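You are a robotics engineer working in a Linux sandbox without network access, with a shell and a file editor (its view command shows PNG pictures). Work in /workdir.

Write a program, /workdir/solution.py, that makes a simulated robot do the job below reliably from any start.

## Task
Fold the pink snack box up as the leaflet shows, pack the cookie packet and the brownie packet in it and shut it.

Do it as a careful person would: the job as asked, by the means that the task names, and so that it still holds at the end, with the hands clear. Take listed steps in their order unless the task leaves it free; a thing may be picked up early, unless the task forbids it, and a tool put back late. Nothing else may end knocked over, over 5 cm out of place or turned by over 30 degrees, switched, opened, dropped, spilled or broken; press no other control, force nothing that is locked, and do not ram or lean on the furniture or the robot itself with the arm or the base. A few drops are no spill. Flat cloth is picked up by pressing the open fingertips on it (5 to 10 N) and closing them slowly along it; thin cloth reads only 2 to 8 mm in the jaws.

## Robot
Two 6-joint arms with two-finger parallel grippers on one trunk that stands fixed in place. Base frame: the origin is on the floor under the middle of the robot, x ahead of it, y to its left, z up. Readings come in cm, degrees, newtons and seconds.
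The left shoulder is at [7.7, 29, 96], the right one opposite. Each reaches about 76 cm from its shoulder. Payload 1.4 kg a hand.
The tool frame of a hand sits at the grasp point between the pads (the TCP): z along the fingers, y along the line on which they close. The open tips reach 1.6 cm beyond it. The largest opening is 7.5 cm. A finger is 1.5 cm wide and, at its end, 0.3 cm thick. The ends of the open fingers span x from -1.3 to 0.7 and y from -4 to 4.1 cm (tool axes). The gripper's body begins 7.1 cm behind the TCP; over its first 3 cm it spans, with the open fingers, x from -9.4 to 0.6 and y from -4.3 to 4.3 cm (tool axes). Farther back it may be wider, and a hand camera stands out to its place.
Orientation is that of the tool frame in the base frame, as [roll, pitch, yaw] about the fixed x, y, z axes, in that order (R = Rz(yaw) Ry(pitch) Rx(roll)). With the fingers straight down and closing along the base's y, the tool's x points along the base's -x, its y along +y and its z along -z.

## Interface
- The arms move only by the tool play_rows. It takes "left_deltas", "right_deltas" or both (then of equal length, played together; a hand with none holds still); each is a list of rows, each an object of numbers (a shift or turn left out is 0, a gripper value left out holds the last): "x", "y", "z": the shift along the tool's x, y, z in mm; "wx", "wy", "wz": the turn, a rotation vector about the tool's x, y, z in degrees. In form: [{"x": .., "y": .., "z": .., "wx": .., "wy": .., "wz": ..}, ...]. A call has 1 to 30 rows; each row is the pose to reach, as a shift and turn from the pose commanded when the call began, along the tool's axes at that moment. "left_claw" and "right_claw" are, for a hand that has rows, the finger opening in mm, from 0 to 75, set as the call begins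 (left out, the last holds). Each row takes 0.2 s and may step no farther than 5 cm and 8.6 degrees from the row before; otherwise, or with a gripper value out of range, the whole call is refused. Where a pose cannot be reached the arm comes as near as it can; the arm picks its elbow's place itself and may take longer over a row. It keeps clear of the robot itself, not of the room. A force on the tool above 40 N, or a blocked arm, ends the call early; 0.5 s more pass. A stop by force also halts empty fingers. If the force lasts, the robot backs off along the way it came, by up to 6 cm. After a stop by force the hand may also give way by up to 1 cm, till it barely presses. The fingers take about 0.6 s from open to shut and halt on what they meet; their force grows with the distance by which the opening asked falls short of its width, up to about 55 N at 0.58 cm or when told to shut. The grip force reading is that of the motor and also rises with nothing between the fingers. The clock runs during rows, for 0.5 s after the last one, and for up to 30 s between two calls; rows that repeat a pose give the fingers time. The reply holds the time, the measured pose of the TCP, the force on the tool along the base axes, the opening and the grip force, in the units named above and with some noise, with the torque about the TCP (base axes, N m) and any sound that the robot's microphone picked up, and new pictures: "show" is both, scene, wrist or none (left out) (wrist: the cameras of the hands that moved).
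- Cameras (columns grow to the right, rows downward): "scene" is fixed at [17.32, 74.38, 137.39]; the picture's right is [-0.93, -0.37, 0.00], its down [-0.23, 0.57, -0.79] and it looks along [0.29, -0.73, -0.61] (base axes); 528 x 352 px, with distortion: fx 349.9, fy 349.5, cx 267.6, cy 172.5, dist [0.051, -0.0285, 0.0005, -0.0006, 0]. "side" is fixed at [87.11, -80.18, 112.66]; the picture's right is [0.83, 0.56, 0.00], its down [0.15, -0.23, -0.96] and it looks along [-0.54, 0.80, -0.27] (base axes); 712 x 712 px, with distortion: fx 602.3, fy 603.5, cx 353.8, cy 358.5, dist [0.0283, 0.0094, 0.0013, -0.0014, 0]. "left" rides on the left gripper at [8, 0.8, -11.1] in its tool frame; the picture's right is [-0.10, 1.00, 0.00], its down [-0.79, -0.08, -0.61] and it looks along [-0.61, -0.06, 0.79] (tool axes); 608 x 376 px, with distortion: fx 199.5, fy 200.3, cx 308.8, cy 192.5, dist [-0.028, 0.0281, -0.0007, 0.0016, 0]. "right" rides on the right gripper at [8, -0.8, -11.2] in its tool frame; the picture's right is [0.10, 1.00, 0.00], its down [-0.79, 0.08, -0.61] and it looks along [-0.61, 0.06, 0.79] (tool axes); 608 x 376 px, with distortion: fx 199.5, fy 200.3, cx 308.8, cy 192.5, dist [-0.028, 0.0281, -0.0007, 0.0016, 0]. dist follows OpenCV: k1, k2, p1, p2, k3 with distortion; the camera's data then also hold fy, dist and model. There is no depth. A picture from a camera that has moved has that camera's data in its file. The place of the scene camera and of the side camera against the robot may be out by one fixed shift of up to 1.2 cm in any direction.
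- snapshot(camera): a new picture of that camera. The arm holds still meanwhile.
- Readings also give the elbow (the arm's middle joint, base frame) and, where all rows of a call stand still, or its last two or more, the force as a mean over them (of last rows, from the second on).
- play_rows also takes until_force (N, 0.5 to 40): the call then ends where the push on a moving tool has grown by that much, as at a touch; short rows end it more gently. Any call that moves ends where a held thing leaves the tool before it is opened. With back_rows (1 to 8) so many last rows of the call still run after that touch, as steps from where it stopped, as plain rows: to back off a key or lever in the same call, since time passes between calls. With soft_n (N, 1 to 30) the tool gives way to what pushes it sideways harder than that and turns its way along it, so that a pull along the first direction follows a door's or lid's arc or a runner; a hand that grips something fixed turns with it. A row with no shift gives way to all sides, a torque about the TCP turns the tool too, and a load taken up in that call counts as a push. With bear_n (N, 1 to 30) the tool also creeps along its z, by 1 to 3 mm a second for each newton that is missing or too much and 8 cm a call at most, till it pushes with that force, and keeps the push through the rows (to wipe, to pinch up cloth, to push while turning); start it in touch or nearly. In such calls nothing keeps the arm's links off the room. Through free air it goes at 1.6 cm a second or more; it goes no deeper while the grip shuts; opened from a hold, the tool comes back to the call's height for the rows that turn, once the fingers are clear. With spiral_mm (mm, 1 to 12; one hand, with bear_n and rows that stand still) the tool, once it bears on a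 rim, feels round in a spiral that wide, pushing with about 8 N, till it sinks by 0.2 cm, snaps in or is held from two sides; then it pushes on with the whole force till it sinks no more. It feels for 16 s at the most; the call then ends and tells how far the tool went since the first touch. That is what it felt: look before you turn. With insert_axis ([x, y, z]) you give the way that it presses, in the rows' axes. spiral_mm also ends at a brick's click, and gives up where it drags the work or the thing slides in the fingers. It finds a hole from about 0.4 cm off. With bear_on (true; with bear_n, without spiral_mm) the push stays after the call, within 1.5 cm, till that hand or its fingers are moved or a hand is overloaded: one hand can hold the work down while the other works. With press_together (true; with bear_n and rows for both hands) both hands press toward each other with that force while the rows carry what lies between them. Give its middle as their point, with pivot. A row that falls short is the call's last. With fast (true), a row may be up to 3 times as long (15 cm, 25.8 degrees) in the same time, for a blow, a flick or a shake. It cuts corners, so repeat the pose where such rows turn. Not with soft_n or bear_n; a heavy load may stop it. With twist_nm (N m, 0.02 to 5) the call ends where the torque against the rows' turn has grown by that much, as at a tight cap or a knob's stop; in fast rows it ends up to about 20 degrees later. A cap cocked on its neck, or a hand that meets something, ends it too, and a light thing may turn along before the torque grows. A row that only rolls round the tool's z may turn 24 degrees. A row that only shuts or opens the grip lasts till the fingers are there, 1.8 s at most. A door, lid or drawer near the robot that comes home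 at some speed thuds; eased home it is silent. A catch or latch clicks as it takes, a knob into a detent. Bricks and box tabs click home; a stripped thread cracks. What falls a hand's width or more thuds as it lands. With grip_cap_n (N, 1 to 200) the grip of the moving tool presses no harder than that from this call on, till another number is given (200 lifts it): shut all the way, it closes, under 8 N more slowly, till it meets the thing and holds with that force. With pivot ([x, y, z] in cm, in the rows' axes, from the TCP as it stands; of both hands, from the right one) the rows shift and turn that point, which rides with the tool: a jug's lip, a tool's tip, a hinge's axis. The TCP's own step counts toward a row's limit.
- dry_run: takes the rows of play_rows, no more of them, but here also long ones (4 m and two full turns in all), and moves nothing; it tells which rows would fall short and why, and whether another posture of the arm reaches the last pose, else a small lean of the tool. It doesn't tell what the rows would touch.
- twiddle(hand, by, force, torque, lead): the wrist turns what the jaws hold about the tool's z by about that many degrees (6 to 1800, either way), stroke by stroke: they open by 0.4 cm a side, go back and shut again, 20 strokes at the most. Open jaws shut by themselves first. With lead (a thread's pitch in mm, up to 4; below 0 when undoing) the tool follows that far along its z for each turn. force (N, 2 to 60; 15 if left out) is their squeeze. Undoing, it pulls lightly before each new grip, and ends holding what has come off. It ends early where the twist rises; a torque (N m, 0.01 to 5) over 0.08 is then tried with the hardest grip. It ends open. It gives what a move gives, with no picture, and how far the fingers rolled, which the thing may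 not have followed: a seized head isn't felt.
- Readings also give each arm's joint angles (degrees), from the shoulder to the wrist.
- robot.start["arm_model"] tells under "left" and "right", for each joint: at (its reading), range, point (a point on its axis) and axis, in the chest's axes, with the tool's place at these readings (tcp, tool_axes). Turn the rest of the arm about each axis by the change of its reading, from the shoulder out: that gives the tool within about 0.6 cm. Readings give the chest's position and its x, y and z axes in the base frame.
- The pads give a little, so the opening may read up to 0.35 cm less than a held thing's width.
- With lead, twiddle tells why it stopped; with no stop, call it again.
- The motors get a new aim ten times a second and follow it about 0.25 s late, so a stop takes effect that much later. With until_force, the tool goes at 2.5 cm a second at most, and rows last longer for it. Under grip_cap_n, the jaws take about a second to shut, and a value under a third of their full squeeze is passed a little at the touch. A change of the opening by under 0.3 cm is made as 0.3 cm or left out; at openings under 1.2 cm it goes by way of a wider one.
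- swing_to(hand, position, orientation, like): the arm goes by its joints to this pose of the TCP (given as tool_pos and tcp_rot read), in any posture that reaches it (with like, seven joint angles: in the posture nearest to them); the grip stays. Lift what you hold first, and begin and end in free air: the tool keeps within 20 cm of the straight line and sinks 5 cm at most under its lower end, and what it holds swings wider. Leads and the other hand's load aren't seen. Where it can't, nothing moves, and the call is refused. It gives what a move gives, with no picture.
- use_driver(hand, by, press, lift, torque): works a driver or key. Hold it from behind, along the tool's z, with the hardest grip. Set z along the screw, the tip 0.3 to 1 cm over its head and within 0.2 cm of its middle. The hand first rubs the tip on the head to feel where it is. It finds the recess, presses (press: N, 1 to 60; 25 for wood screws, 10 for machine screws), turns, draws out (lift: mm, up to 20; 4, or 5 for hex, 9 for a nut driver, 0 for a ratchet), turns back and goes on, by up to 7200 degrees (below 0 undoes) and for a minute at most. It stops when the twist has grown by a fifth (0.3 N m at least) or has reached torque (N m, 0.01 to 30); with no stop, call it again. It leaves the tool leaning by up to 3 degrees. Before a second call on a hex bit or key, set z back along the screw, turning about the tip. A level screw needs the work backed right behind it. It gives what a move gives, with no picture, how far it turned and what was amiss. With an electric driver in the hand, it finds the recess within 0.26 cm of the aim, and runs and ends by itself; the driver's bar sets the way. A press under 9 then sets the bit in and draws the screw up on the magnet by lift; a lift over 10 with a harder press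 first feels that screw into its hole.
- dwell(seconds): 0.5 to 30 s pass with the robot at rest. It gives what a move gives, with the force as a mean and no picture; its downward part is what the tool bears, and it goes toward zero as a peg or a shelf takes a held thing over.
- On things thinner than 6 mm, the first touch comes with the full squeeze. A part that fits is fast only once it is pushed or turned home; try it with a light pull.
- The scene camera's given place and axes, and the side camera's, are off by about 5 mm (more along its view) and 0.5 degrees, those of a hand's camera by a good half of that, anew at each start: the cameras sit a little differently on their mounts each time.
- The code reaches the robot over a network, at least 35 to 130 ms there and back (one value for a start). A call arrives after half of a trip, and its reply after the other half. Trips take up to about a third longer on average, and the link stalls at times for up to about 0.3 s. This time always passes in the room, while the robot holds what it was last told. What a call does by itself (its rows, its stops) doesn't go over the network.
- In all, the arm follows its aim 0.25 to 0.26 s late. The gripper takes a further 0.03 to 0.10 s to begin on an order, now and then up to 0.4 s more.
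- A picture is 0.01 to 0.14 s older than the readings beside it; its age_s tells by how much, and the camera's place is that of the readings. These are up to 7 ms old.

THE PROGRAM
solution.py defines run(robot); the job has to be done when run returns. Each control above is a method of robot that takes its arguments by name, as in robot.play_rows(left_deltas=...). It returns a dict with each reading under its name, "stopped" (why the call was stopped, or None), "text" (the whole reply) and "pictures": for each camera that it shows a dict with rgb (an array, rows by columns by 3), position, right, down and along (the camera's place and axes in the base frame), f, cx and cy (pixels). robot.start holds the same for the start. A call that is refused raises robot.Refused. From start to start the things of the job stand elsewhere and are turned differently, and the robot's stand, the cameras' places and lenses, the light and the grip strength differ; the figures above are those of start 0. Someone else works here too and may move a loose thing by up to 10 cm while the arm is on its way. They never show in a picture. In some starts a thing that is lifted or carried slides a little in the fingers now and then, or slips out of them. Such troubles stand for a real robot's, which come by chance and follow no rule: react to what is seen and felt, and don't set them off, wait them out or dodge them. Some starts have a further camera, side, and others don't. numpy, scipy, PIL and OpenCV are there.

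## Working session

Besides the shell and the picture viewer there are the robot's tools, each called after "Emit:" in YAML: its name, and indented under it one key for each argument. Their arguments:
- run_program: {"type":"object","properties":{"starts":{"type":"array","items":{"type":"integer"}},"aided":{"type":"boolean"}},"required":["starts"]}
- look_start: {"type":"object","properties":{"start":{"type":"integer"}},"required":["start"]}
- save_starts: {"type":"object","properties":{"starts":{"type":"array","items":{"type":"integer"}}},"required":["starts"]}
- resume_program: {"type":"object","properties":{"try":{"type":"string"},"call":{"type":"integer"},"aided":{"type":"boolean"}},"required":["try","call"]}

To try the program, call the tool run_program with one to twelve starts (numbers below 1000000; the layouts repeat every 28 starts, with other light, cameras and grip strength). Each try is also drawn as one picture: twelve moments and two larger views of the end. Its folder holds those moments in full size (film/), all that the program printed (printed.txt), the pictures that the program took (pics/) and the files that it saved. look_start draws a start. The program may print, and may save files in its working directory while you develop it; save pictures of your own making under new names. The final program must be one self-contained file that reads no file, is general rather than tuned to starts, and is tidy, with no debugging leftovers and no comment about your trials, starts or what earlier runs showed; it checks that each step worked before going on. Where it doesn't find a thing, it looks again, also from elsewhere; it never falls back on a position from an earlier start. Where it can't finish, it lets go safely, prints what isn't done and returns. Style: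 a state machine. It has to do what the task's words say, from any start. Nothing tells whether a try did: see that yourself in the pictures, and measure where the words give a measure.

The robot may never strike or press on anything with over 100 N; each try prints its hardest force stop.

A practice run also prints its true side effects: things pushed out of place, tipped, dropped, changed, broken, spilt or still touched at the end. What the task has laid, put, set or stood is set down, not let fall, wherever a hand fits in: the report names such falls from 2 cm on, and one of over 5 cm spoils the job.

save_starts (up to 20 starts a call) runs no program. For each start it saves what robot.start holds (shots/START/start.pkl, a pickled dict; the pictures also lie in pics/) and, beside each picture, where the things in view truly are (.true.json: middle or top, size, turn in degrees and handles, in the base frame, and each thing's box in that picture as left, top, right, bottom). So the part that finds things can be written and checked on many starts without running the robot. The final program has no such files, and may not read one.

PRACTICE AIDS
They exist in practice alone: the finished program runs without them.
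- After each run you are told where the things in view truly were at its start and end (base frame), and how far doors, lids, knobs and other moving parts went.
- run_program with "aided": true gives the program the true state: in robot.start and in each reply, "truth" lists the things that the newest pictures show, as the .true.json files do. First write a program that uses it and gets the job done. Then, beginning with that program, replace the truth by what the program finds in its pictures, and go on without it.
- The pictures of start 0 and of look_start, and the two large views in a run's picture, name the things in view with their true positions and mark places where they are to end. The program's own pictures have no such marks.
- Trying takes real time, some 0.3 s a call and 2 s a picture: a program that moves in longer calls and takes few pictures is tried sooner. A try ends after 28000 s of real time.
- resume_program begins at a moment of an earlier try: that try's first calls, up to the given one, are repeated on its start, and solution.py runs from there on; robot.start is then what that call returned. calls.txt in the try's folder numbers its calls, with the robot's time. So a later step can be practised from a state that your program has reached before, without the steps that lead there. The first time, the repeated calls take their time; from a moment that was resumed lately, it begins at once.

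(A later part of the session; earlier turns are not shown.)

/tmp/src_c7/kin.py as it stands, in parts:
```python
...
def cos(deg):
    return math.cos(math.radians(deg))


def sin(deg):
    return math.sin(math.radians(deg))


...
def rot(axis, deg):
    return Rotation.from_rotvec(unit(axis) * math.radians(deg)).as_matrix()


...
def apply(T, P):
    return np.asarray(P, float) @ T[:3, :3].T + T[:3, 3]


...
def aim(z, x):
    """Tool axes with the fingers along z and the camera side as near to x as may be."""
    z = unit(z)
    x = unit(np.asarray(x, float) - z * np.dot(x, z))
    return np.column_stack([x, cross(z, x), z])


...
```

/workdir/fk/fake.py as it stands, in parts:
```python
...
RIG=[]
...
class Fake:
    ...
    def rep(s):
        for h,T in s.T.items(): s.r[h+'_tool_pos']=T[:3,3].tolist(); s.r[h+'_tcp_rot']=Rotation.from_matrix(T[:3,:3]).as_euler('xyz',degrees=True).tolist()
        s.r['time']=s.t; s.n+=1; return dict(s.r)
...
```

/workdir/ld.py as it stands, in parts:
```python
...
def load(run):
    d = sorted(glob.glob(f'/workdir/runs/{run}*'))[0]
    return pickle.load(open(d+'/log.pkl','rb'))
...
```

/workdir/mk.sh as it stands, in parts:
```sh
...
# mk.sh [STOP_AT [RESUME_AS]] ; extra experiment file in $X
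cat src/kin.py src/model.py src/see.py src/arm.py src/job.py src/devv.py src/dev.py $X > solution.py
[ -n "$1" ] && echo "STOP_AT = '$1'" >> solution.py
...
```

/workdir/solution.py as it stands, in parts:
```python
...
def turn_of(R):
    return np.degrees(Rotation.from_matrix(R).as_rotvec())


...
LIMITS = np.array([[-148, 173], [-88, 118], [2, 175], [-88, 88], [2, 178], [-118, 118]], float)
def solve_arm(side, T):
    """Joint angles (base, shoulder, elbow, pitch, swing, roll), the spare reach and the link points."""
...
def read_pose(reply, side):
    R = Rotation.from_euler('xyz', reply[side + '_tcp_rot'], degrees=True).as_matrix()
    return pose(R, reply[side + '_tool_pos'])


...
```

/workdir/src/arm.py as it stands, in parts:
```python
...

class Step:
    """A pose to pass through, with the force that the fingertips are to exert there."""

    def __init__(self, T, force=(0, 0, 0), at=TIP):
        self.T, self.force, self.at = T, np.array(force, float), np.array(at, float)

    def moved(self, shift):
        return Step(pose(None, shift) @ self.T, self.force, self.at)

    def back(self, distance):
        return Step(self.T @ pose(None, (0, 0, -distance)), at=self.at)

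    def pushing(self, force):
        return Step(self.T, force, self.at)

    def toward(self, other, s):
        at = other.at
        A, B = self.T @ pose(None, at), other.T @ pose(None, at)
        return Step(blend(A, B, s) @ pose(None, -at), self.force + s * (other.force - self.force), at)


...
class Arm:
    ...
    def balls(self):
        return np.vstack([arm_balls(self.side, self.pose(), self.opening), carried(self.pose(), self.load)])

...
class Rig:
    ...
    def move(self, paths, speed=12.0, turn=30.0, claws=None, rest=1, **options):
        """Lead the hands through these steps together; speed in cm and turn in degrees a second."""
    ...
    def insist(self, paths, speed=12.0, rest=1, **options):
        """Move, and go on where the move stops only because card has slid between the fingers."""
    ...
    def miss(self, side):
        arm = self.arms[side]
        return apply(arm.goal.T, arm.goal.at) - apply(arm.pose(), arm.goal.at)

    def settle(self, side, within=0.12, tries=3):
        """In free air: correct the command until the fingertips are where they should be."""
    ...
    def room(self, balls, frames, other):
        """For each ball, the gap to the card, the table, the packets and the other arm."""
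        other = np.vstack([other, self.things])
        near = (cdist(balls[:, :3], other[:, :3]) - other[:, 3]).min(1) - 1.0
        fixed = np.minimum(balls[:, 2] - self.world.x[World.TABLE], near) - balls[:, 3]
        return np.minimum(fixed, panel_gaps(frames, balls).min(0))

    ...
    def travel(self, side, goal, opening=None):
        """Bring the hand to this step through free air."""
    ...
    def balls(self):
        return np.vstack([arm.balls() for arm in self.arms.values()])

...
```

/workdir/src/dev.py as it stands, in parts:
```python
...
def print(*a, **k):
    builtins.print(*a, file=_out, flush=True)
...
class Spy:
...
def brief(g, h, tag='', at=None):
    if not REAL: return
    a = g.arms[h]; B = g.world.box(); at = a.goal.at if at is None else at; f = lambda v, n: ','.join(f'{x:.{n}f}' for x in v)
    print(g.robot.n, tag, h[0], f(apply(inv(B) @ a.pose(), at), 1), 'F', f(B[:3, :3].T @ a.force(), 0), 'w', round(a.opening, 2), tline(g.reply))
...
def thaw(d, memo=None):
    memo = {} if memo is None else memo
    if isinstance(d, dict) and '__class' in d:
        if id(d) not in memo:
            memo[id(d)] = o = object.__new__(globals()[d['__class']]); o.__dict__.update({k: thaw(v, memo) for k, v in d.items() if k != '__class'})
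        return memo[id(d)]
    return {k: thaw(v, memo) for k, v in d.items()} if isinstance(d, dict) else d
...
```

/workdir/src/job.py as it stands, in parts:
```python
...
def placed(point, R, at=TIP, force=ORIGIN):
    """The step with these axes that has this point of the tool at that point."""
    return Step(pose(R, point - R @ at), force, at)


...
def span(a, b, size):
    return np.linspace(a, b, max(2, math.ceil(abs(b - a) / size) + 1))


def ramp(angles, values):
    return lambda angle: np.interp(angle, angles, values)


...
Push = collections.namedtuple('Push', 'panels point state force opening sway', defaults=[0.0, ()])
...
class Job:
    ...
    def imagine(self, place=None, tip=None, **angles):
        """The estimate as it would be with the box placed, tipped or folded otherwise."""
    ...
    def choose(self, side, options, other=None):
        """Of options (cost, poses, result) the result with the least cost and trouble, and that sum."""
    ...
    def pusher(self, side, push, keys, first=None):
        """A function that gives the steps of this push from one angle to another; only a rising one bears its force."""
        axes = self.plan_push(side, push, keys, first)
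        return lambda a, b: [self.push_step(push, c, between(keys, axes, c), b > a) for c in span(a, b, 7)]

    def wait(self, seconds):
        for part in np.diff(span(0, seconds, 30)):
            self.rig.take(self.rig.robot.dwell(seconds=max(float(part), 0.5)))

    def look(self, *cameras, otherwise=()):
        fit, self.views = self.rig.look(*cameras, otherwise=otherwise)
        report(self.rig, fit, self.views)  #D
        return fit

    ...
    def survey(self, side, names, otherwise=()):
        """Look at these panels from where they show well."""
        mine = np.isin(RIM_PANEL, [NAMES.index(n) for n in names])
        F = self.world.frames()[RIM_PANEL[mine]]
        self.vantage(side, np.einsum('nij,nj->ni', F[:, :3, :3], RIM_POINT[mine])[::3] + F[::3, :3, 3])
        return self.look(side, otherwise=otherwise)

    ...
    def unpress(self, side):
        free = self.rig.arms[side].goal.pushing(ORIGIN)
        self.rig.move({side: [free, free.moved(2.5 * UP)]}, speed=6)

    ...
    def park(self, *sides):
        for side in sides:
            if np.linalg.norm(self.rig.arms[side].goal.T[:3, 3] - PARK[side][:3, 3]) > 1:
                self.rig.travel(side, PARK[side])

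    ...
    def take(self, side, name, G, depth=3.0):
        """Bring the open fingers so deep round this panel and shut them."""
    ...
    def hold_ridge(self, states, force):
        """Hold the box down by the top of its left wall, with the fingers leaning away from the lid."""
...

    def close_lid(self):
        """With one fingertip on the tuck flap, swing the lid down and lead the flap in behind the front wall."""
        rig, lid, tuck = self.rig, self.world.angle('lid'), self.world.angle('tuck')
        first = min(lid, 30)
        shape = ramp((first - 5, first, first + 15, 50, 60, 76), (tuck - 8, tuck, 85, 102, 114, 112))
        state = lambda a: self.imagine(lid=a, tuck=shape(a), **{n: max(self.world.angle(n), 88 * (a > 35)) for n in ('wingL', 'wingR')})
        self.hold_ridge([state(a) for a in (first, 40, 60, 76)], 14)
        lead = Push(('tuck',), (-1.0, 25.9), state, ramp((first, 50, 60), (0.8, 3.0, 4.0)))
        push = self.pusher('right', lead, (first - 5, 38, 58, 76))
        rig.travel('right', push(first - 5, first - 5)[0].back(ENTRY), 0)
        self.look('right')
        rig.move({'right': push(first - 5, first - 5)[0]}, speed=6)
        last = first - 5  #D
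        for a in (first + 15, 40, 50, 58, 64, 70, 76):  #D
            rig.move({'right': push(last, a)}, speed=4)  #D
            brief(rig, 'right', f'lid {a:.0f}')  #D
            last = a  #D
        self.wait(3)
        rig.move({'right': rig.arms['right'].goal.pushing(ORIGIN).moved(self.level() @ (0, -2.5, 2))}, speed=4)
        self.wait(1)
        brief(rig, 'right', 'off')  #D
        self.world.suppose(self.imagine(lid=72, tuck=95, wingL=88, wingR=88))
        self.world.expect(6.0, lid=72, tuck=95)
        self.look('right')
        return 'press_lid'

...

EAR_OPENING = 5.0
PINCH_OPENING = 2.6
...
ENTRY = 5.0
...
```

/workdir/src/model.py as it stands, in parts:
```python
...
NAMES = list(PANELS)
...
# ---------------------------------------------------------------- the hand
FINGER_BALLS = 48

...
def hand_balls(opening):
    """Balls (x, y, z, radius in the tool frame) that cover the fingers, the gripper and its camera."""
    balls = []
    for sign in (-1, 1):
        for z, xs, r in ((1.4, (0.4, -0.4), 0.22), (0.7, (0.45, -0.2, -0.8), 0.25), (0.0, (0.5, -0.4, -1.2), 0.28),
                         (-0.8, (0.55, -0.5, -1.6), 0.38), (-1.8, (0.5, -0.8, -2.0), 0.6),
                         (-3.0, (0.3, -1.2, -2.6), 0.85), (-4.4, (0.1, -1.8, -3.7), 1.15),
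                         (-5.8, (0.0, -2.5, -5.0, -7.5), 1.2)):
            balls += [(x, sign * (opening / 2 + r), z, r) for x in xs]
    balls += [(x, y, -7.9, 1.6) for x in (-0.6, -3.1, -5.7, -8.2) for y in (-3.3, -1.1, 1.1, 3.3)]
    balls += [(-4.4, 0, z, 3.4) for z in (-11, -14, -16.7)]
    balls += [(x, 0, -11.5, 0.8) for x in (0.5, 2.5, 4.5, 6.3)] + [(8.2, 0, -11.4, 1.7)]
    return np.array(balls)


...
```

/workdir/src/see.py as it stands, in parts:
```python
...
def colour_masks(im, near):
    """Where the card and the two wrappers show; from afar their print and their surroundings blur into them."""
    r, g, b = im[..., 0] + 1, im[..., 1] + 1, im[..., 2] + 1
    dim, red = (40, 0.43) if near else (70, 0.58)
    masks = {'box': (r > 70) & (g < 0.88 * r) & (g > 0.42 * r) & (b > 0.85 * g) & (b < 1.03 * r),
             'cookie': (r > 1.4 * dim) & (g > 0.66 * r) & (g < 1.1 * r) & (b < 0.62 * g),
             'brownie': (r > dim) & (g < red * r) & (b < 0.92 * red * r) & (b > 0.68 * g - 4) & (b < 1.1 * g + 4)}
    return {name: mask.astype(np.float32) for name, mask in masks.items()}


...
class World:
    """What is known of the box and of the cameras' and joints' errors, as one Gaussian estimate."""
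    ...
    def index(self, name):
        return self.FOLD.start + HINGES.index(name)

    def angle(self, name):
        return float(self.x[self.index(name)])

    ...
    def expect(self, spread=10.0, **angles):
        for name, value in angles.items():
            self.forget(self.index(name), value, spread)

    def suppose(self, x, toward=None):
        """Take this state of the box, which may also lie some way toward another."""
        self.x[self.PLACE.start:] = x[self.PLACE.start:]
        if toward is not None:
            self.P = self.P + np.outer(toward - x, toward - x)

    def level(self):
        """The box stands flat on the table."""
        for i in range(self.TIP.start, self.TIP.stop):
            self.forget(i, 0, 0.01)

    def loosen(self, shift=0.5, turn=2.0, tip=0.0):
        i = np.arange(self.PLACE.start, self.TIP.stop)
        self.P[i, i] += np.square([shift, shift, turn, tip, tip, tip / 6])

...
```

View /workdir/v/a.png

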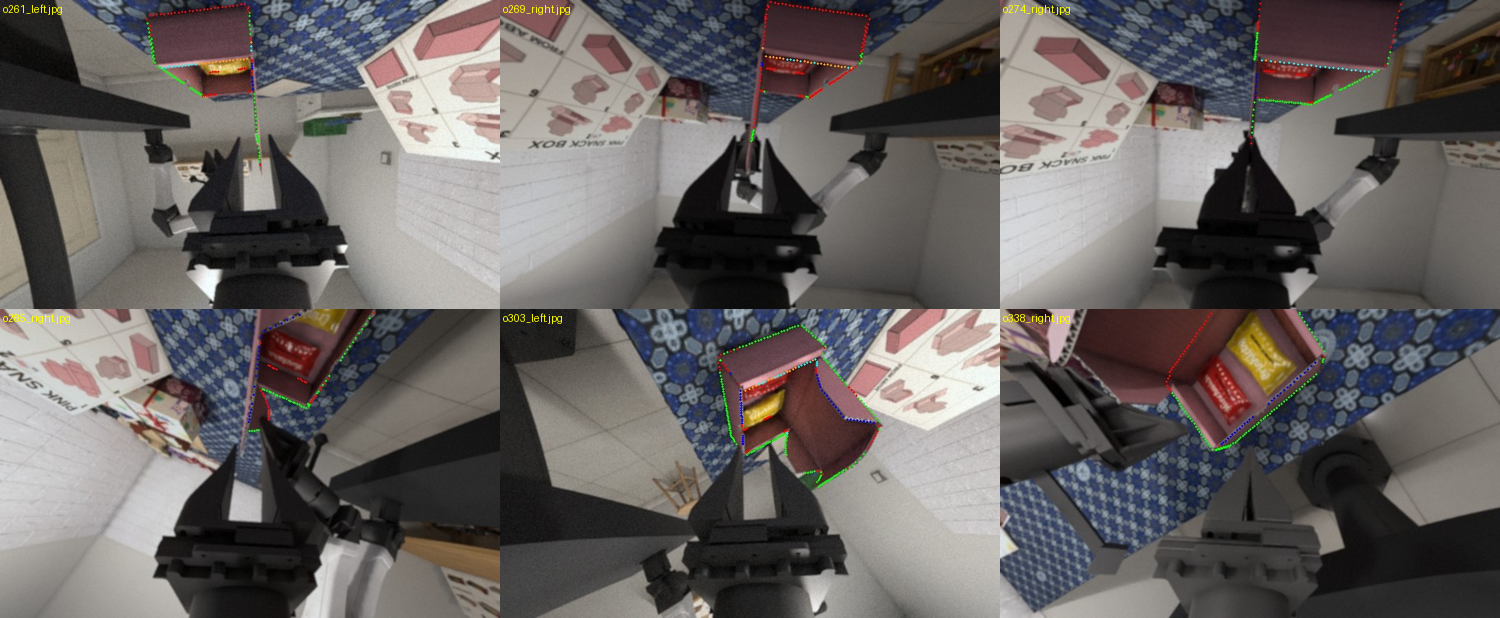

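```bash
cd /workdir; python3 - <<'E'
p='src/arm.py'; s=open(p).read()
s=s.replace('''        other = np.vstack([other, self.things])
        near = (cdist(balls[:, :3], other[:, :3]) - other[:, 3]).min(1) - 1.0
        fixed = np.minimum(balls[:, 2] - self.world.x[World.TABLE], near) - balls[:, 3]
''','''        other = np.vstack([other + np.outer(berth(other), (0, 0, 0, 1)), self.things])
        near = cdist(balls[:, :3], other[:, :3]) - other[:, 3] - 1.0
        near[:, :len(other) - len(self.things)] -= berth(balls)[:, None]
        fixed = np.minimum(balls[:, 2] - self.world.x[World.TABLE], near.min(1)) - balls[:, 3]
''')
s=s.replace('''class Step:
''','''def berth(balls):
    """The robot keeps its other arm this much farther from a hand's camera than from the rest."""
    return 1.3 * (balls[:, 3] == CAMERA_RADIUS)


class Step:
''')
open(p,'w').write(s)
p='src/model.py'; s=open(p).read()
s=s.replace("FINGER_BALLS = 48","FINGER_BALLS, CAMERA_RADIUS = 48, 1.7").replace("[(8.2, 0, -11.4, 1.7)]","[(8.2, 0, -11.4, CAMERA_RADIUS)]")
open(p,'w').write(s)
p='src/see.py'; s=open(p).read()
s=s.replace("masks = {'box': (r > 70) &","masks = {'box': (r > dim) &")
open(p,'w').write(s)
p='src/job.py'; s=open(p).read()
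a=s.index("    def close_lid(self):"); b=s.index("EAR_OPENING = 5.0")
s=s[:a]+'''    def closing(self, lid, tuck):
        """The box with its lid so far shut; the side walls push the wings in on the way."""
        wings = {n: max(self.world.angle(n), np.interp(lid, (10, 45), (0, 88))) for n in ('wingL', 'wingR')}
        return self.imagine(lid=lid, tuck=tuck, **wings)

    def close_lid(self):
        """With the box held down, swing the lid most of the way, so that its crease takes the bend and the wings go in."""
        rig, first, tuck = self.rig, self.world.angle('lid') - 6, self.world.angle('tuck')
        self.hold_ridge([self.closing(a, tuck) for a in (first, 40, 60, 85)], 14)
        swing = Push(('lid',), (3.5, 21.0), lambda a: self.closing(a, tuck), ramp((first + 5, first + 20, 80), (0.3, 1.7, 2.4)))
        push = self.pusher('right', swing, span(first, LID_BEND, 42))
        rig.travel('right', push(first, first)[0].back(ENTRY), 0)
        rig.move({'right': push(first, first)[0]}, speed=6)
        last = first  #D
        for a in (25, 45, LID_BEND):  #D
            rig.move({'right': push(last, a)}, speed=5)  #D
            brief(rig, 'right', f'lid {a:.0f}')  #D
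            last = a  #D
        self.wait(3)
        rig.move({'right': push(LID_BEND, 30)}, speed=7)
        brief(rig, 'right', 'off')  #D
        return self.check_lid(50, tuck)

    def check_lid(self, lid, tuck):
        """See from the side how far the lid is shut, and go on from there."""
        rest = max(self.world.angle('tuck') if lid < 80 else 0, 65)
        others = [self.closing(a, b) for a, b in ((90, 90), (72, 90), (72, rest), (50, rest), (25, rest), (5, rest))]
        self.world.suppose(self.closing(lid, tuck))
        self.world.expect(5.0, lid=lid, tuck=tuck)
        self.world.expect(3.0, wingL=self.world.angle('wingL'), wingR=self.world.angle('wingR'))
        self.world.loosen(0.3, 1.5)
        self.survey('right', ('tuck', 'wingR', 'front'), others)
        lid, tuck = self.world.angle('lid'), self.world.angle('tuck')
        print('lid seen', round(lid), round(tuck))  #D
        return 'finish' if lid > 86 else 'tuck_in'

    def straddle(self, R, place, lid, tuck, opening, force=0.0):
        """The step with the near fingertip on the tuck flap and the far one over the lid, which it follows."""
        frames, R = self.world.frames(self.closing(lid, tuck)), self.level() @ R
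        flap, top = frames[NAMES.index('tuck')], frames[NAMES.index('lid')]
        near = -np.sign(R[:, 1] @ self.level()[:, 1])
        at = (0.7 * np.clip(R[:, 0] @ flap[:3, 2] / 0.15, -1, 1), near * opening / 2, 1.6)
        return placed(apply(flap, (place, 23.45 + TUCK_TOUCH, 0)), R, np.array(at), force * flap[:3, 2] + min(force / 3, 1.2) * top[:3, 2] * (lid > 60))

    def tuck_in(self):
        """Lead the tuck flap in behind the front wall with one finger and press the lid home with the other."""
        rig, lid, tuck = self.rig, self.world.angle('lid'), self.world.angle('tuck')
        start = min(lid, 56)
        way = [(lid, tuck - 25, 0), (lid, tuck, 0)] + [(a, b, 0.07 * (b - tuck + 7)) for a, b in (
            ((lid + start) / 2 + 1, 85), (start + 3, 104), (60, TUCK_LEAD), (68, TUCK_LEAD), (76, TUCK_LEAD - 5))]

        def pressing(R, place, angle, force):
            frames, R = self.world.frames(self.closing(angle, 90)), self.level() @ R
            top, far = frames[NAMES.index('lid')], np.sign(R[:, 1] @ self.level()[:, 1])
            at = (0.7 * np.clip(R[:, 0] @ top[:3, 2] / 0.15, -1, 1), far * PRESS_OPENING / 2, 1.6)
            return placed(apply(top, (place, 23.45 - TUCK_TOUCH, 0)), R, np.array(at), force * top[:3, 2])
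        options = []
        for dip, lean, camera, place in itertools.product((58, 66, 50), (0, 12, 24), (-1, 1), (0.5, 3)):
            R = rot((1, 0, 0), 90 - dip) @ aim((-sin(lean), 0, -cos(lean)), (camera, 0, 0))
            poses = [(self.straddle(R, place, a, b, LEAD_OPENING, f), LEAD_OPENING, self.world.frames(self.closing(a, b))) for a, b, f in way[::2]]
            poses.append((pressing(R, place, 90, 5), PRESS_OPENING, self.world.frames(self.closing(90, 90))))
            options.append((abs(dip - 58) / 25 + lean / 40 + place / 20, poses, (R, place)))
        R, place = self.choose('right', options)[0]
        print('lead', R[:, 2], R[:, 0], place)  #D
        lead = lambda a, b, force: self.straddle(R, place, a, b, LEAD_OPENING, force)
        rig.travel('right', lead(*way[0]).back(2), LEAD_OPENING)
        self.look('right')
        rig.move({'right': lead(*way[0])}, speed=4)
        rig.settle('right', 0.15)
        for w in way[1:]:  #D
            rig.move({'right': lead(*w)}, speed=3)  #D
            brief(rig, 'right', f'lead {w[0]:.0f} {w[1]:.0f} miss {self.level().T @ rig.miss("right")}')  #D
        rig.insist({'right': pressing(R, place, 78, 1.5)}, claws={'right': PRESS_OPENING}, speed=3)
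        brief(rig, 'right', 'opened')  #D
        for a, f in ((85, 2.5), (92, 5)):  #D
            rig.insist({'right': pressing(R, place, a, f)}, speed=3)  #D
            brief(rig, 'right', f'lid {a}')  #D
        self.wait(5)
        rig.move({'right': [pressing(R, place, a, 0) for a in (88, 70)]}, speed=4)
        self.wait(1)
        brief(rig, 'right', 'off')  #D
        state = self.check_lid(89, 90)
        return state if state == 'finish' else None  #D
        return state

    def finish(self):
        self.unpress('left')
        self.park('left', 'right')
        self.wait(10)  #D
        return None


LID_BEND = 76.0
TUCK_LEAD = 115.0
TUCK_TOUCH = 2.5
LEAD_OPENING = 3.4
PRESS_OPENING = 5.5
'''+s[b:]
open(p,'w').write(s)
E
./mk.sh; cat > t14.py <<'E'
import pickle, sys, os, time
sys.argv=['x','25']
import fake, solution as S, numpy as np
state,n,job=pickle.load(open('runs/028_start25/ck_304_close_lid.pkl','rb')); job=S.thaw(job)
f=fake.Fake(25); 
for h,a in job.rig.arms.items(): f.T[h]=a.command
s=S.Spy(f); job.rig.robot=s; s.rig=job.rig; fake.RIG.append(job.rig); job.rig.take(f.rep())
while state:
    t=time.time(); state=getattr(job,state)(); print(state, round(f.t), round(time.time()-t))
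E
TR=0.2 python3 t14.py
```

```text
 plan close_lid r cost 0.5 worst 0/12 0.2 strain 0.0 ball 38 gap 0.3 lid [ 27  53  45  63 120 -84]
lid seen 50 61
tuck_in 27 6
lead [ 0.    0.53 -0.85] [1. 0. 0.] 0.5
lid seen 89 90
finish 53 2
None 71 0
```

Emit:
resume_program:
  try: "028_start25"
  call: 304
  aided: true

```text
start 25: the program ran to its end; ended at 855 s after 40 calls; force stops 0; side effects: none; picture: runs/029_start25/film.png
truly, at the start (base frame, cm): pink snack box middle [45.2, 7.1, 76.1], turned -106.0 degrees; cookie packet middle [60.1, -20.4, 77.6], turned -130.0 degrees; pink snack box inside top [45.6, 7.0, 76.3], turned -106.0 degrees; brownie packet middle [54.5, -27.2, 77.6], turned -130.0 degrees; pink snack box front wall middle [36.8, 9.5, 76.1], turned to 0.0 degrees (shut 90.0, open 0.0); pink snack box right front ear middle [33.8, -1.3, 76.1], turned to -0.0 degrees (shut 90.0, open 0.0); pink snack box left front ear middle [39.9, 20.3, 76.1], turned to -0.0 degrees (shut 90.0, open 0.0); pink snack box right outer wall middle [42.1, -3.9, 76.1], turned to 0.0 degrees (shut 90.0, open 0.0); pink snack box right wall top middle [41.2, -6.8, 76.1], turned to 0.0 degrees (shut 90.0, open 0.0); pink snack box left outer wall middle [48.3, 18.2, 76.1], turned to 0.0 degrees (shut 90.0, open 0.0); pink snack box right inner wall middle [40.4, -9.6, 76.1], turned to 0.0 degrees (shut 90.0, open 0.0); pink snack box left wall top middle [49.2, 21.1, 76.1], turned to 0.0 degrees (shut 90.0, open 0.0); pink snack box back wall middle [53.7, 4.7, 76.1], turned to -0.0 degrees (shut 90.0, open 0.0); pink snack box left inner wall middle [50.0, 23.9, 76.1], turned to 0.0 degrees (shut 90.0, open 0.0); pink snack box right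 back ear middle [50.5, -6.0, 76.1], turned to 0.0 degrees (shut 90.0, open 0.0); pink snack box left back ear middle [56.6, 15.5, 76.1], turned to 0.0 degrees (shut 90.0, open 0.0)
truly, at the end (base frame, cm): pink snack box middle [41.1, 1.5, 76.1], turned -100.0 degrees; cookie packet middle [41.4, -2.3, 77.3], turned -98.0 degrees; pink snack box inside top [41.5, 1.5, 76.3], turned -100.0 degrees; brownie packet middle [42.8, 5.1, 77.3], turned -100.0 degrees; pink snack box right lid wing middle [43.4, -7.8, 87.4], turned to 54.7 degrees (shut 90.0, open 0.0); pink snack box right wall top middle [39.7, -6.9, 81.5], turned to 88.2 degrees (shut 90.0, open 0.0); pink snack box right outer wall middle [39.6, -7.2, 78.8], turned to 89.5 degrees (shut 90.0, open 0.0); pink snack box right inner wall middle [39.8, -6.5, 78.9], turned to 91.0 degrees (shut 90.0, open 0.0); pink snack box tuck flap middle [43.5, 1.1, 94.0], turned to 63.8 degrees (shut 90.0, open 0.0); pink snack box lid middle [46.4, 0.6, 87.4], turned to 8.4 degrees (shut 90.0, open 0.0); snack board middle [57.3, -23.8, 76.3], turned -130.0 degrees; pink snack box front wall middle [35.1, 2.6, 78.8], turned to 89.7 degrees (shut 90.0, open 0.0); pink snack box back wall middle [47.2, 0.5, 78.8], turned to 89.5 degrees (shut 90.0, open 0.0); pink snack box left wall top middle [42.6, 9.9, 81.5], turned to 90.1 degrees (shut 90.0, open 0.0); pink snack box left lid wing middle [46.0, 9.1, 87.3], turned to 72.5 degrees (shut 90.0, open 0.0); pink snack box left outer wall middle [42.7, 10.3, 78.8], turned to 89.5 degrees (shut 90.0, open 0.0)
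truly, parts that move: pink snack box front wall turns from 90 (shut) to 0 (open) degrees: 0 at the start, 0 to 89.7 on the way, 89.7 at the end; pink snack box right front ear turns from 90 (shut) to 0 (open) degrees: -0 at the start, -0 to 89.5 on the way, 89.5 at the end; pink snack box left front ear turns from 90 (shut) to 0 (open) degrees: -0 at the start, -0 to 89.9 on the way, 89.5 at the end; pink snack box right outer wall turns from 90 (shut) to 0 (open) degrees: 0 at the start, 0 to 89.5 on the way, 89.5 at the end; pink snack box right wall top turns from 90 (shut) to 0 (open) degrees: 0 at the start, 0 to 88.3 on the way, 88.2 at the end; pink snack box left outer wall turns from 90 (shut) to 0 (open) degrees: 0 at the start, 0 to 90.4 on the way, 89.5 at the end; pink snack box right inner wall turns from 90 (shut) to 0 (open) degrees: 0 at the start, 0 to 95.5 on the way, 91 at the end; pink snack box left wall top turns from 90 (shut) to 0 (open) degrees: 0 at the start, 0 to 90.3 on the way, 90.1 at the end
```

```bash
cd /workdir; cat runs/029_start25/out.txt; r=runs/029_start25; ls $r/*.jpg $r/film
```

```text
resume /workdir/runs/028_start25/ck_304_close_lid.key 0.07
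306 look  l 0.92 n156 d 0.5,-0.1,-1.0  
309 press l -9.2,-2.0,5.2 F 1,-0,-13 w 0.0 F=90 B=90 lid=6 tuck=61 efR=90 tR=84 iR=96 efL=90 oL=90 tL=84 iL=95 wL=75 co=46.1,0.4,77.3,-84 br=46.1,7.7,77.3,-88 box=45.3,4.0,-88
312 lid 25 r 3.5,3.0,14.2 F -0,-1,-0 w 0.0 B=92 lid=20 wR=68
313 lid 45 r 3.4,2.3,13.6 F -1,-4,-3 w 0.0 lid=23 iR=95 tL=85 iL=94 co=46.0,0.3,77.4,-85 box=45.2,3.9,-88
314 lid 76 r 2.7,3.0,10.5 F -1,-7,-6 w 0.0 lid=24 tuck=60 tR=87 iR=92 tL=89 iL=90 wL=74 co=45.9,0.3,77.3,-85 br=46.0,7.6,77.3,-89 box=45.1,3.9,-89
316 off r 3.4,2.4,14.1 F -0,0,-0 w 0.0 B=91 lid=12 tR=88 iR=91 tL=90 iL=89 wL=72 co=41.0,-0.2,77.3,-98 br=42.3,7.0,77.3,-100 box=40.8,3.5,-100
318 look  r 0.27 n86 d 5.3,0.6,13.0 lid=50/14 wR=88/68 wL=88/72 
lid seen 50 61
== 319 t770 -> tuck_in F=90 B=91 lid=14 tuck=60 tR=88 iR=91 wR=68 efL=90 oL=90 tL=90 iL=89 wL=72 co=40.5,-0.4,77.3,-100 br=42.2,6.7,77.3,-102 box=40.5,3.3,-102
lead [ 0.    0.53 -0.85] [1. 0. 0.] 0.5
321 look  r 0.20 n63 d 6.0,0.2,17.0 lid=50/14 tuck=61/100 wR=88/68 wL=88/72 
326 lead 50 61 miss [-0.33 -0.85 -2.18] r 0.8,-4.3,14.8 F -0,1,-5 w 3.42 B=90 lid=16 tuck=116 co=40.3,0.2,77.8,-106,t4 br=42.8,7.2,77.7,-107,t4 box=40.7,4.0,-108,t4,z76.6
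327 lead 51 85 miss [-0.07 -1.57 -1.01] r 0.6,-3.2,12.5 F 0,-2,-2 w 3.41 lid=13 tuck=134 co=40.8,0.0,78.6,-106,t14 br=43.2,7.1,78.5,-108,t14 box=40.9,3.9,-108,t14,z77.6
328 lead 53 104 miss [-0.02 -1.25  0.38] r 0.5,-3.1,10.2 F 1,-1,2 w 3.4 lid=6 tuck=70 co=40.6,0.1,78.0,-106,t8 br=43.0,7.1,78.0,-108,t8 box=40.7,4.0,-108,t8,z77.0
329 lead 60 115 miss [ 0.44 -1.68 -0.21] r 0.1,-2.7,9.4 F 2,-0,2 w 3.4 tuck=67 co=40.6,0.1,77.9,-106,t6 br=42.9,7.2,77.9,-108,t6 box=40.7,4.0,-108,t6,z76.8
330 lead 68 115 miss [ 0.14 -1.51 -0.21] r 0.4,-3.3,7.9 F 1,-1,1 w 3.4 tuck=66 co=40.4,0.2,77.5,-106,t2 br=42.8,7.2,77.5,-108,t2 box=40.7,4.0,-108,t2,z76.4
331 lead 76 110 miss [ 0.14 -1.57 -0.22] r 0.4,-3.6,6.3 F 1,-2,2 w 3.4 lid=8 tuck=65 co=40.4,0.2,77.3,-106 br=42.8,7.2,77.3,-108 box=40.7,4.0,-108
332 opened r 0.5,-2.9,7.3 F 1,-3,-0 w 5.5 oR=90
333 lid 85 r 0.8,-3.5,6.1 F -0,-1,-2 w 5.48 
334 lid 92 r 0.7,-3.3,5.8 F -0,0,-6 w 5.45 co=40.4,0.2,77.4,-106 br=42.8,7.2,77.4,-108
337 off r 0.4,-2.4,9.0 F 1,-1,1 w 5.5 co=40.4,0.2,77.3,-106 br=42.7,7.2,77.3,-108 box=40.6,4.0,-108
339 look  r 0.41 n146 d 5.2,-0.1,19.0 lid=89/8 tuck=90/65 wR=88/68 wL=88/72 
lid seen 89 90
== 340 t835 -> finish F=90 lid=8 tuck=65 efR=90 oR=90 tR=88 iR=91 wR=68 oL=90 tL=90 iL=89 wL=72 co=40.4,0.2,77.3,-106 br=42.7,7.2,77.3,-108 box=40.6,4.0,-108
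== 344 t855 -> None F=90 B=90 lid=8 tuck=64 efR=90 oR=90 tR=88 iR=91 wR=55 tL=90 wL=72 co=41.4,-2.3,77.3,-98 br=42.8,5.1,77.3,-100 box=41.1,1.5,-100
runs/029_start25/o306_left.jpg
runs/029_start25/o318_right.jpg
runs/029_start25/o321_right.jpg
runs/029_start25/o339_right.jpg

runs/029_start25/film:
00_584s.png
01_616s.png
02_616s.png
03_652s.png
04_687s.png
05_725s.png
06_725s.png
07_770s.png
08_811s.png
09_855s.png
10_855s.png
11_855s.png
```

```bash
cd /workdir
python3 - <<'E'
import pickle, numpy as np, sys
sys.path.insert(0,'/workdir')
import solution as S
log={e['n']:e for e in pickle.load(open('runs/028_start25/log.pkl','rb'))}
for n in (276,278):
    e=log[n]
    for h in S.BASE:
        R=S.read_pose(e,h); print(n,h,S.solve_arm(h,R)[0].round(1),S.solve_arm(h,e['cmd'][h])[0].round(1), S.turn_of(R[:3,:3].T@e['cmd'][h][:3,:3]).round(1))
print(S.LIMITS.T)
E
for f in $(ls fk/*.txt | sort -t/ -k2 -n); do echo "--$f: $(grep -E '^ plan|slack|Error|lack' $f | grep -v 'plan_snack l' | awk '{ if ($1=="plan") { if ($8>1.9) printf "%s:%s%s(%s,%s) ", $2,$3,$8,$10,$15 } else if ($1=="route") {if ($4>0.6) printf "route%s ", $4} else printf "%s ", $0 }') | $(grep -E '^shift' $f | tr -s ' ') $(grep -c '^place' $f) $(tail -1 $f)"; done | cut -c1-420
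```

```text
276 left [-40.2  39.9  79.6  55.7 147.3 -81.3] [-40.   41.3  78.7  57.3 147.7 -82.4] [-1.2 -0.3  0.5]
276 right [ 13.7  37.8  83.6  34.8 148.2 -57.4] [ 14.   39.   83.   34.2 148.6 -57.7] [-0.5 -0.3 -0.4]
278 left [-20.3   9.9 133.9 -21.7  88.6  -1.2] [-20.1   8.8 134.7 -21.1  86.6  -0.6] [1.8 0.2 0.5]
278 right [49.1 41.7 75.1 45.9 32.5 75.1] [49.3 44.6 71.5 50.6 31.2 78.8] [ 2.2 -0.8  0.2]
[[-148.  -88.    2.  -88.    2. -118.]
 [ 173.  118.  175.   88.  178.  118.]]
--fk/0.txt: raise_back:r2.2(0.0,other) fold_ear:r2.5(2.1,wingR) call 234 left slack 1.7 [  8.  47.  58.  86.  37. 103.]  | shift to [ 44. 9. -90.] 1 time 546 calls 305
--fk/1.txt: call 9 right slack 1.8 [46. 72. 29. 34. 90.  0.] fold_ear:r13.6(8.0,wingR) call 132 right slack -1.2 [  38.   81.   23.   50.  115. -102.] square_back:r2.3(1.1,wingR) plan_snack:r218.2(218.2,lid) plan_snack:r218.2(218.2,lid) take_wings:l8.9(8.9,wingL) call 234 left slack 0.5 [ 20.  45.  47.  88.  60. 105.] call 236 left slack 0.5 [ 16.  48.  46.  88.  61. 108.] call 237 left slack 0.5 [ 15.  46.  52.  88.
--fk/2.txt:  | shift to [ 42. 4. -95.] 1 time 542 calls 305
--fk/3.txt:  | shift to [ 44. 7. -90.] 1 time 543 calls 305
--fk/4.txt: plan_ear:r2.6(2.6,ear_fR) call 234 left slack 0.8 [ 1. 44. 55. 87. 48. 98.]  | shift to [ 42. 8. -95.] 1 time 556 calls 305
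--fk/5.txt: call 9 right slack -3.0 [51. 80. 14. 41. 90.  0.] call 21 right slack -3.0 [  51.   89.   14.   36.   88. -118.] call 22 right slack -3.0 [  52.   90.   14.   35.   88. -118.] call 23 right slack -3.0 [  52.   90.   14.   35.   88. -118.] call 24 right slack -3.0 [  52.   90.   14.   35.   88. -118.] call 25 right slack -3.0 [  52.   92.   14.   32.   88. -118.] call 36 right slack -3.0 [  52.   92.   14.
--fk/6.txt: call 9 right slack -1.3 [60. 75. 23. 37. 90. -0.] raise_front:r85.5(85.5,wingR) call 58 right slack -61.7 [  23.   55.   83.   17.  171. -180.] call 60 right slack -58.3 [ 23.  54.  84.  12. 171. 176.] call 61 right slack -31.7 [  23.   54.   85.    9.  171. -150.] raise_back:r172.8(172.5,other) call 70 right slack -58.3 [ 23.  60.  83.   7. 171. 176.] call 71 right slack 0.5 [ 23.  73.  51.  62. 169. 117
--fk/7.txt: raise_back:r2.9(0.0,other) fold_ear:r3.0(0.0,other) call 235 left slack 0.5 [ -0.  42.  59.  87.  49. 103.] call 237 left slack 1.3 [ -1.  41.  61.  87.  49. 102.]  | shift to [ 39. 8. -100.] 1 time 551 calls 306
--fk/8.txt: set_back:r2.0(0.5,wingR) fold_ear:r6.5(0.0,other) plan_snack:r3.4(3.4,lid) plan_snack:r3.4(3.4,lid) take_wings:l3.7(3.7,wingL) call 235 left slack 0.5 [ 8. 46. 47. 87. 60. 99.] call 237 left slack 0.5 [ 7. 44. 53. 87. 60. 98.]  | shift to [ 44. 17. -90.] 1 time 560 calls 306
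--fk/9.txt: place_blank:l2.1(0.0,shelf) fold_ear:r7.6(0.0,other) plan_snack:r3.4(3.4,lid) plan_snack:r4.9(4.9,topR) take_wings:l3.7(3.7,wingL) call 249 left slack 0.5 [11. 41. 52. 88. 59. 94.] call 251 left slack 0.5 [ 7. 45. 50. 88. 60. 98.]  | shift to [ 44. 17. -90.] 2 time 583 calls 320
--fk/10.txt: raise_front:r89.3(89.0,wingR) call 58 right slack -58.3 [ 36.  36. 111. -23. 150. 176.] call 59 right slack -41.3 [ 36.  36. 110. -21. 150. 159.] call 60 right slack -58.1 [ 35.  36. 108. -15. 151. 176.] call 61 right slack 0.5 [  38.   35.  114.  -40.  141. -118.] raise_back:r105.5(105.5,wingR) call 70 right slack -59.4 [  33.   58.   58.   63.  157. -177.] call 71 right slack -3.0 [ 35.  78.  14.  88. 
--fk/11.txt: raise_front:r71.6(71.6,wingR) call 58 right slack -58.9 [ 29.  42. 103. -12. 171. 177.] call 59 right slack -24.6 [ 29.  42.  99.  -6. 171. 143.] call 60 right slack -59.0 [ 29.  42. 103. -15. 171. 177.] call 61 right slack 0.5 [  29.   41.  101.  -19.  169. -118.] raise_back:r199.1(199.1,wingR) call 70 right slack -59.0 [ 29.  52. 105. -27. 171. 177.] call 71 right slack -24.7 [ 29.  52. 102. -22. 171. 
--fk/12.txt: call 9 right slack -3.0 [61. 80. 14. 41. 89. -7.] fold_ear:r19.5(16.0,wingR) call 143 right slack 0.5 [ 25.  66.  51.  44. 120. 118.] call 145 right slack 0.5 [ 26.  68.  50.  43. 120. 118.] call 146 right slack 0.5 [ 27.  74.  45.  41. 119. 118.] fold_side:r3.6(0.0,other) plan_snack:r106.8(106.8,lid) plan_snack:r106.8(106.8,lid) take_wings:l9.8(9.8,wingL) call 247 left slack 0.5 [ 12.  54.  33.  88.  61
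--fk/13.txt: call 9 right slack 0.1 [51. 74. 26. 35. 90.  0.] fold_ear:r9.2(0.0,other) plan_snack:r3.4(3.4,lid) plan_snack:r3.4(3.4,lid) take_wings:l3.7(3.7,wingL) call 235 left slack 0.5 [ 8. 46. 47. 88. 60. 99.] call 237 left slack 0.5 [ 7. 45. 50. 88. 60. 98.]  | shift to [ 44. 17. -90.] 1 time 559 calls 306
--fk/14.txt: plan_snack:r10.4(10.4,lid) plan_snack:r10.4(10.4,lid) call 225 right slack -1.0 [58. 74. 24. 49. 58. 52.] call 227 right slack -0.1 [58. 73. 26. 48. 58. 52.] call 228 right slack 1.3 [58. 73. 28. 45. 58. 52.] call 230 right slack -2.1 [58. 75. 21. 51. 58. 52.] call 231 right slack -1.1 [58. 73. 24. 51. 60. 45.] take_wings:l4.7(0.0,tuck) call 235 left slack 0.5 [ 8. 49. 43. 87. 60. 99.] call 237 left slac
--fk/15.txt: call 234 left slack 0.5 [ 2. 43. 53. 87. 54. 99.] call 236 left slack 1.0 [ 1. 43. 55. 87. 54. 98.]  | shift to [ 42. 11. -95.] 1 time 546 calls 305
--fk/16.txt: call 9 right slack -1.7 [60. 76. 22. 37. 90.  0.] fold_ear:r2.9(0.0,wingR) plan_snack:r10.8(0.0,tuck)  | shift to [ 36. 9. -100.] 2 time 572 calls 320
--fk/17.txt: fold_ear:r6.5(3.0,wingR) call 234 left slack 0.5 [11. 46. 54. 87. 42. 99.]  | shift to [ 46. 13. -85.] 1 time 541 calls 305
--fk/18.txt: raise_front:r199.1(199.1,wingR) call 58 right slack -58.9 [ 30.  47.  89.  -5. 171. 177.] call 59 right slack -24.7 [ 30.  48.  86.   1. 171. 143.] call 60 right slack -58.9 [ 30.  47.  90.  -5. 171. 177.] call 61 right slack 0.5 [  29.   46.   88.  -17.  167. -118.] raise_back:r116.5(116.4,wingR) call 70 right slack -59.0 [  29.   62.   55.   52.  157. -177.] call 71 right slack 0.5 [ 30.  71.  32.  70.
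--fk/19.txt: plan_snack:r61.1(61.1,table) call 207 left slack -0.1 [-35.  50.  26.  48.  66.  38.]  | shift to [ 38. 3. -95.] 1 time 555 calls 306
--fk/20.txt: fold_ear:r23.7(20.2,wingR) call 129 right slack 0.5 [ 28.  64.  55.  43. 119. 118.] call 131 right slack 0.5 [ 30.  75.  43.  40. 118. 118.] call 132 right slack 0.5 [ 30.  74.  45.  39. 118. 118.] fold_side:r3.6(0.0,other) plan_snack:r184.2(184.2,lid) plan_snack:r184.2(184.2,lid) take_wings:l10.1(10.1,wingL) call 233 left slack 0.5 [ 15.  52.  36.  88.  61. 107.] call 235 left slack 0.5 [ 15.  51.  41. 
--fk/21.txt: call 234 left slack 0.5 [  8.  43.  57.  88.  49. 101.] call 236 left slack 1.9 [  8.  42.  59.  86.  49. 100.]  | shift to [ 43. 13. -90.] 1 time 539 calls 305
--fk/22.txt: place_blank:l3.0(3.0,ear_fL) raise_front:r154.1(154.1,wingR) call 58 right slack -59.3 [  34.   26.   88.   60.  157. -177.] call 59 right slack -22.9 [ 34.  28.  85.  63. 156. 141.] call 60 right slack -59.4 [  35.   26.   87.   63.  156. -177.] call 61 right slack 0.5 [  33.   22.  103.   11.  159. -117.] raise_back:r185.1(185.1,wingR) call 70 right slack -58.8 [ 28.  46. 116. -24. 172. 177.] call 71 r
--fk/23.txt: raise_back:r2.1(0.0,other) take_wings:l4.0(0.0,tuck) call 234 left slack 0.5 [-1. 46. 48. 88. 57. 93.] call 236 left slack 0.5 [-3. 49. 47. 87. 54. 98.]  | shift to [ 42. 8. -100.] 1 time 547 calls 305
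--fk/24.txt: fold_ear:r3.7(3.5,ear_bR) take_wings:l4.7(0.0,tuck) call 235 left slack 0.5 [ 5. 52. 37. 88. 60. 96.] call 237 left slack 0.5 [ 4. 51. 41. 88. 60. 95.]  | shift to [ 46. 15. -90.] 1 time 553 calls 306
--fk/26.txt: call 9 right slack -3.0 [55. 80. 14. 41. 90.  0.] plan_snack:r233.8(233.8,lid) plan_snack:r233.8(233.8,lid) take_wings:l16.4(16.4,wingL) call 233 left slack 0.5 [  9.  24.  74.  87.  73. 105.] call 235 left slack 0.5 [ 14.  54.  34.  87.  62. 111.] call 236 left slack 0.5 [ 13.  51.  44.  87.  62. 110.] call 237 left slack 0.5 [ 13.  51.  44.  87.  62. 110.] call 238 left slack 0.5 [ 13.  51.  44.  87.  
--fk/27.txt: call 45 right slack -3.0 [62. 81. 14. 84. 66. 49.] call 46 right slack -3.0 [65. 84. 14. 87. 59. 53.] call 47 right slack -3.0 [66. 83. 14. 87. 59. 54.] call 50 right slack -3.0 [67. 78. 14. 87. 60. 55.]  | shift to [ 44. 3. -90.] 2 time 581 calls 320
```

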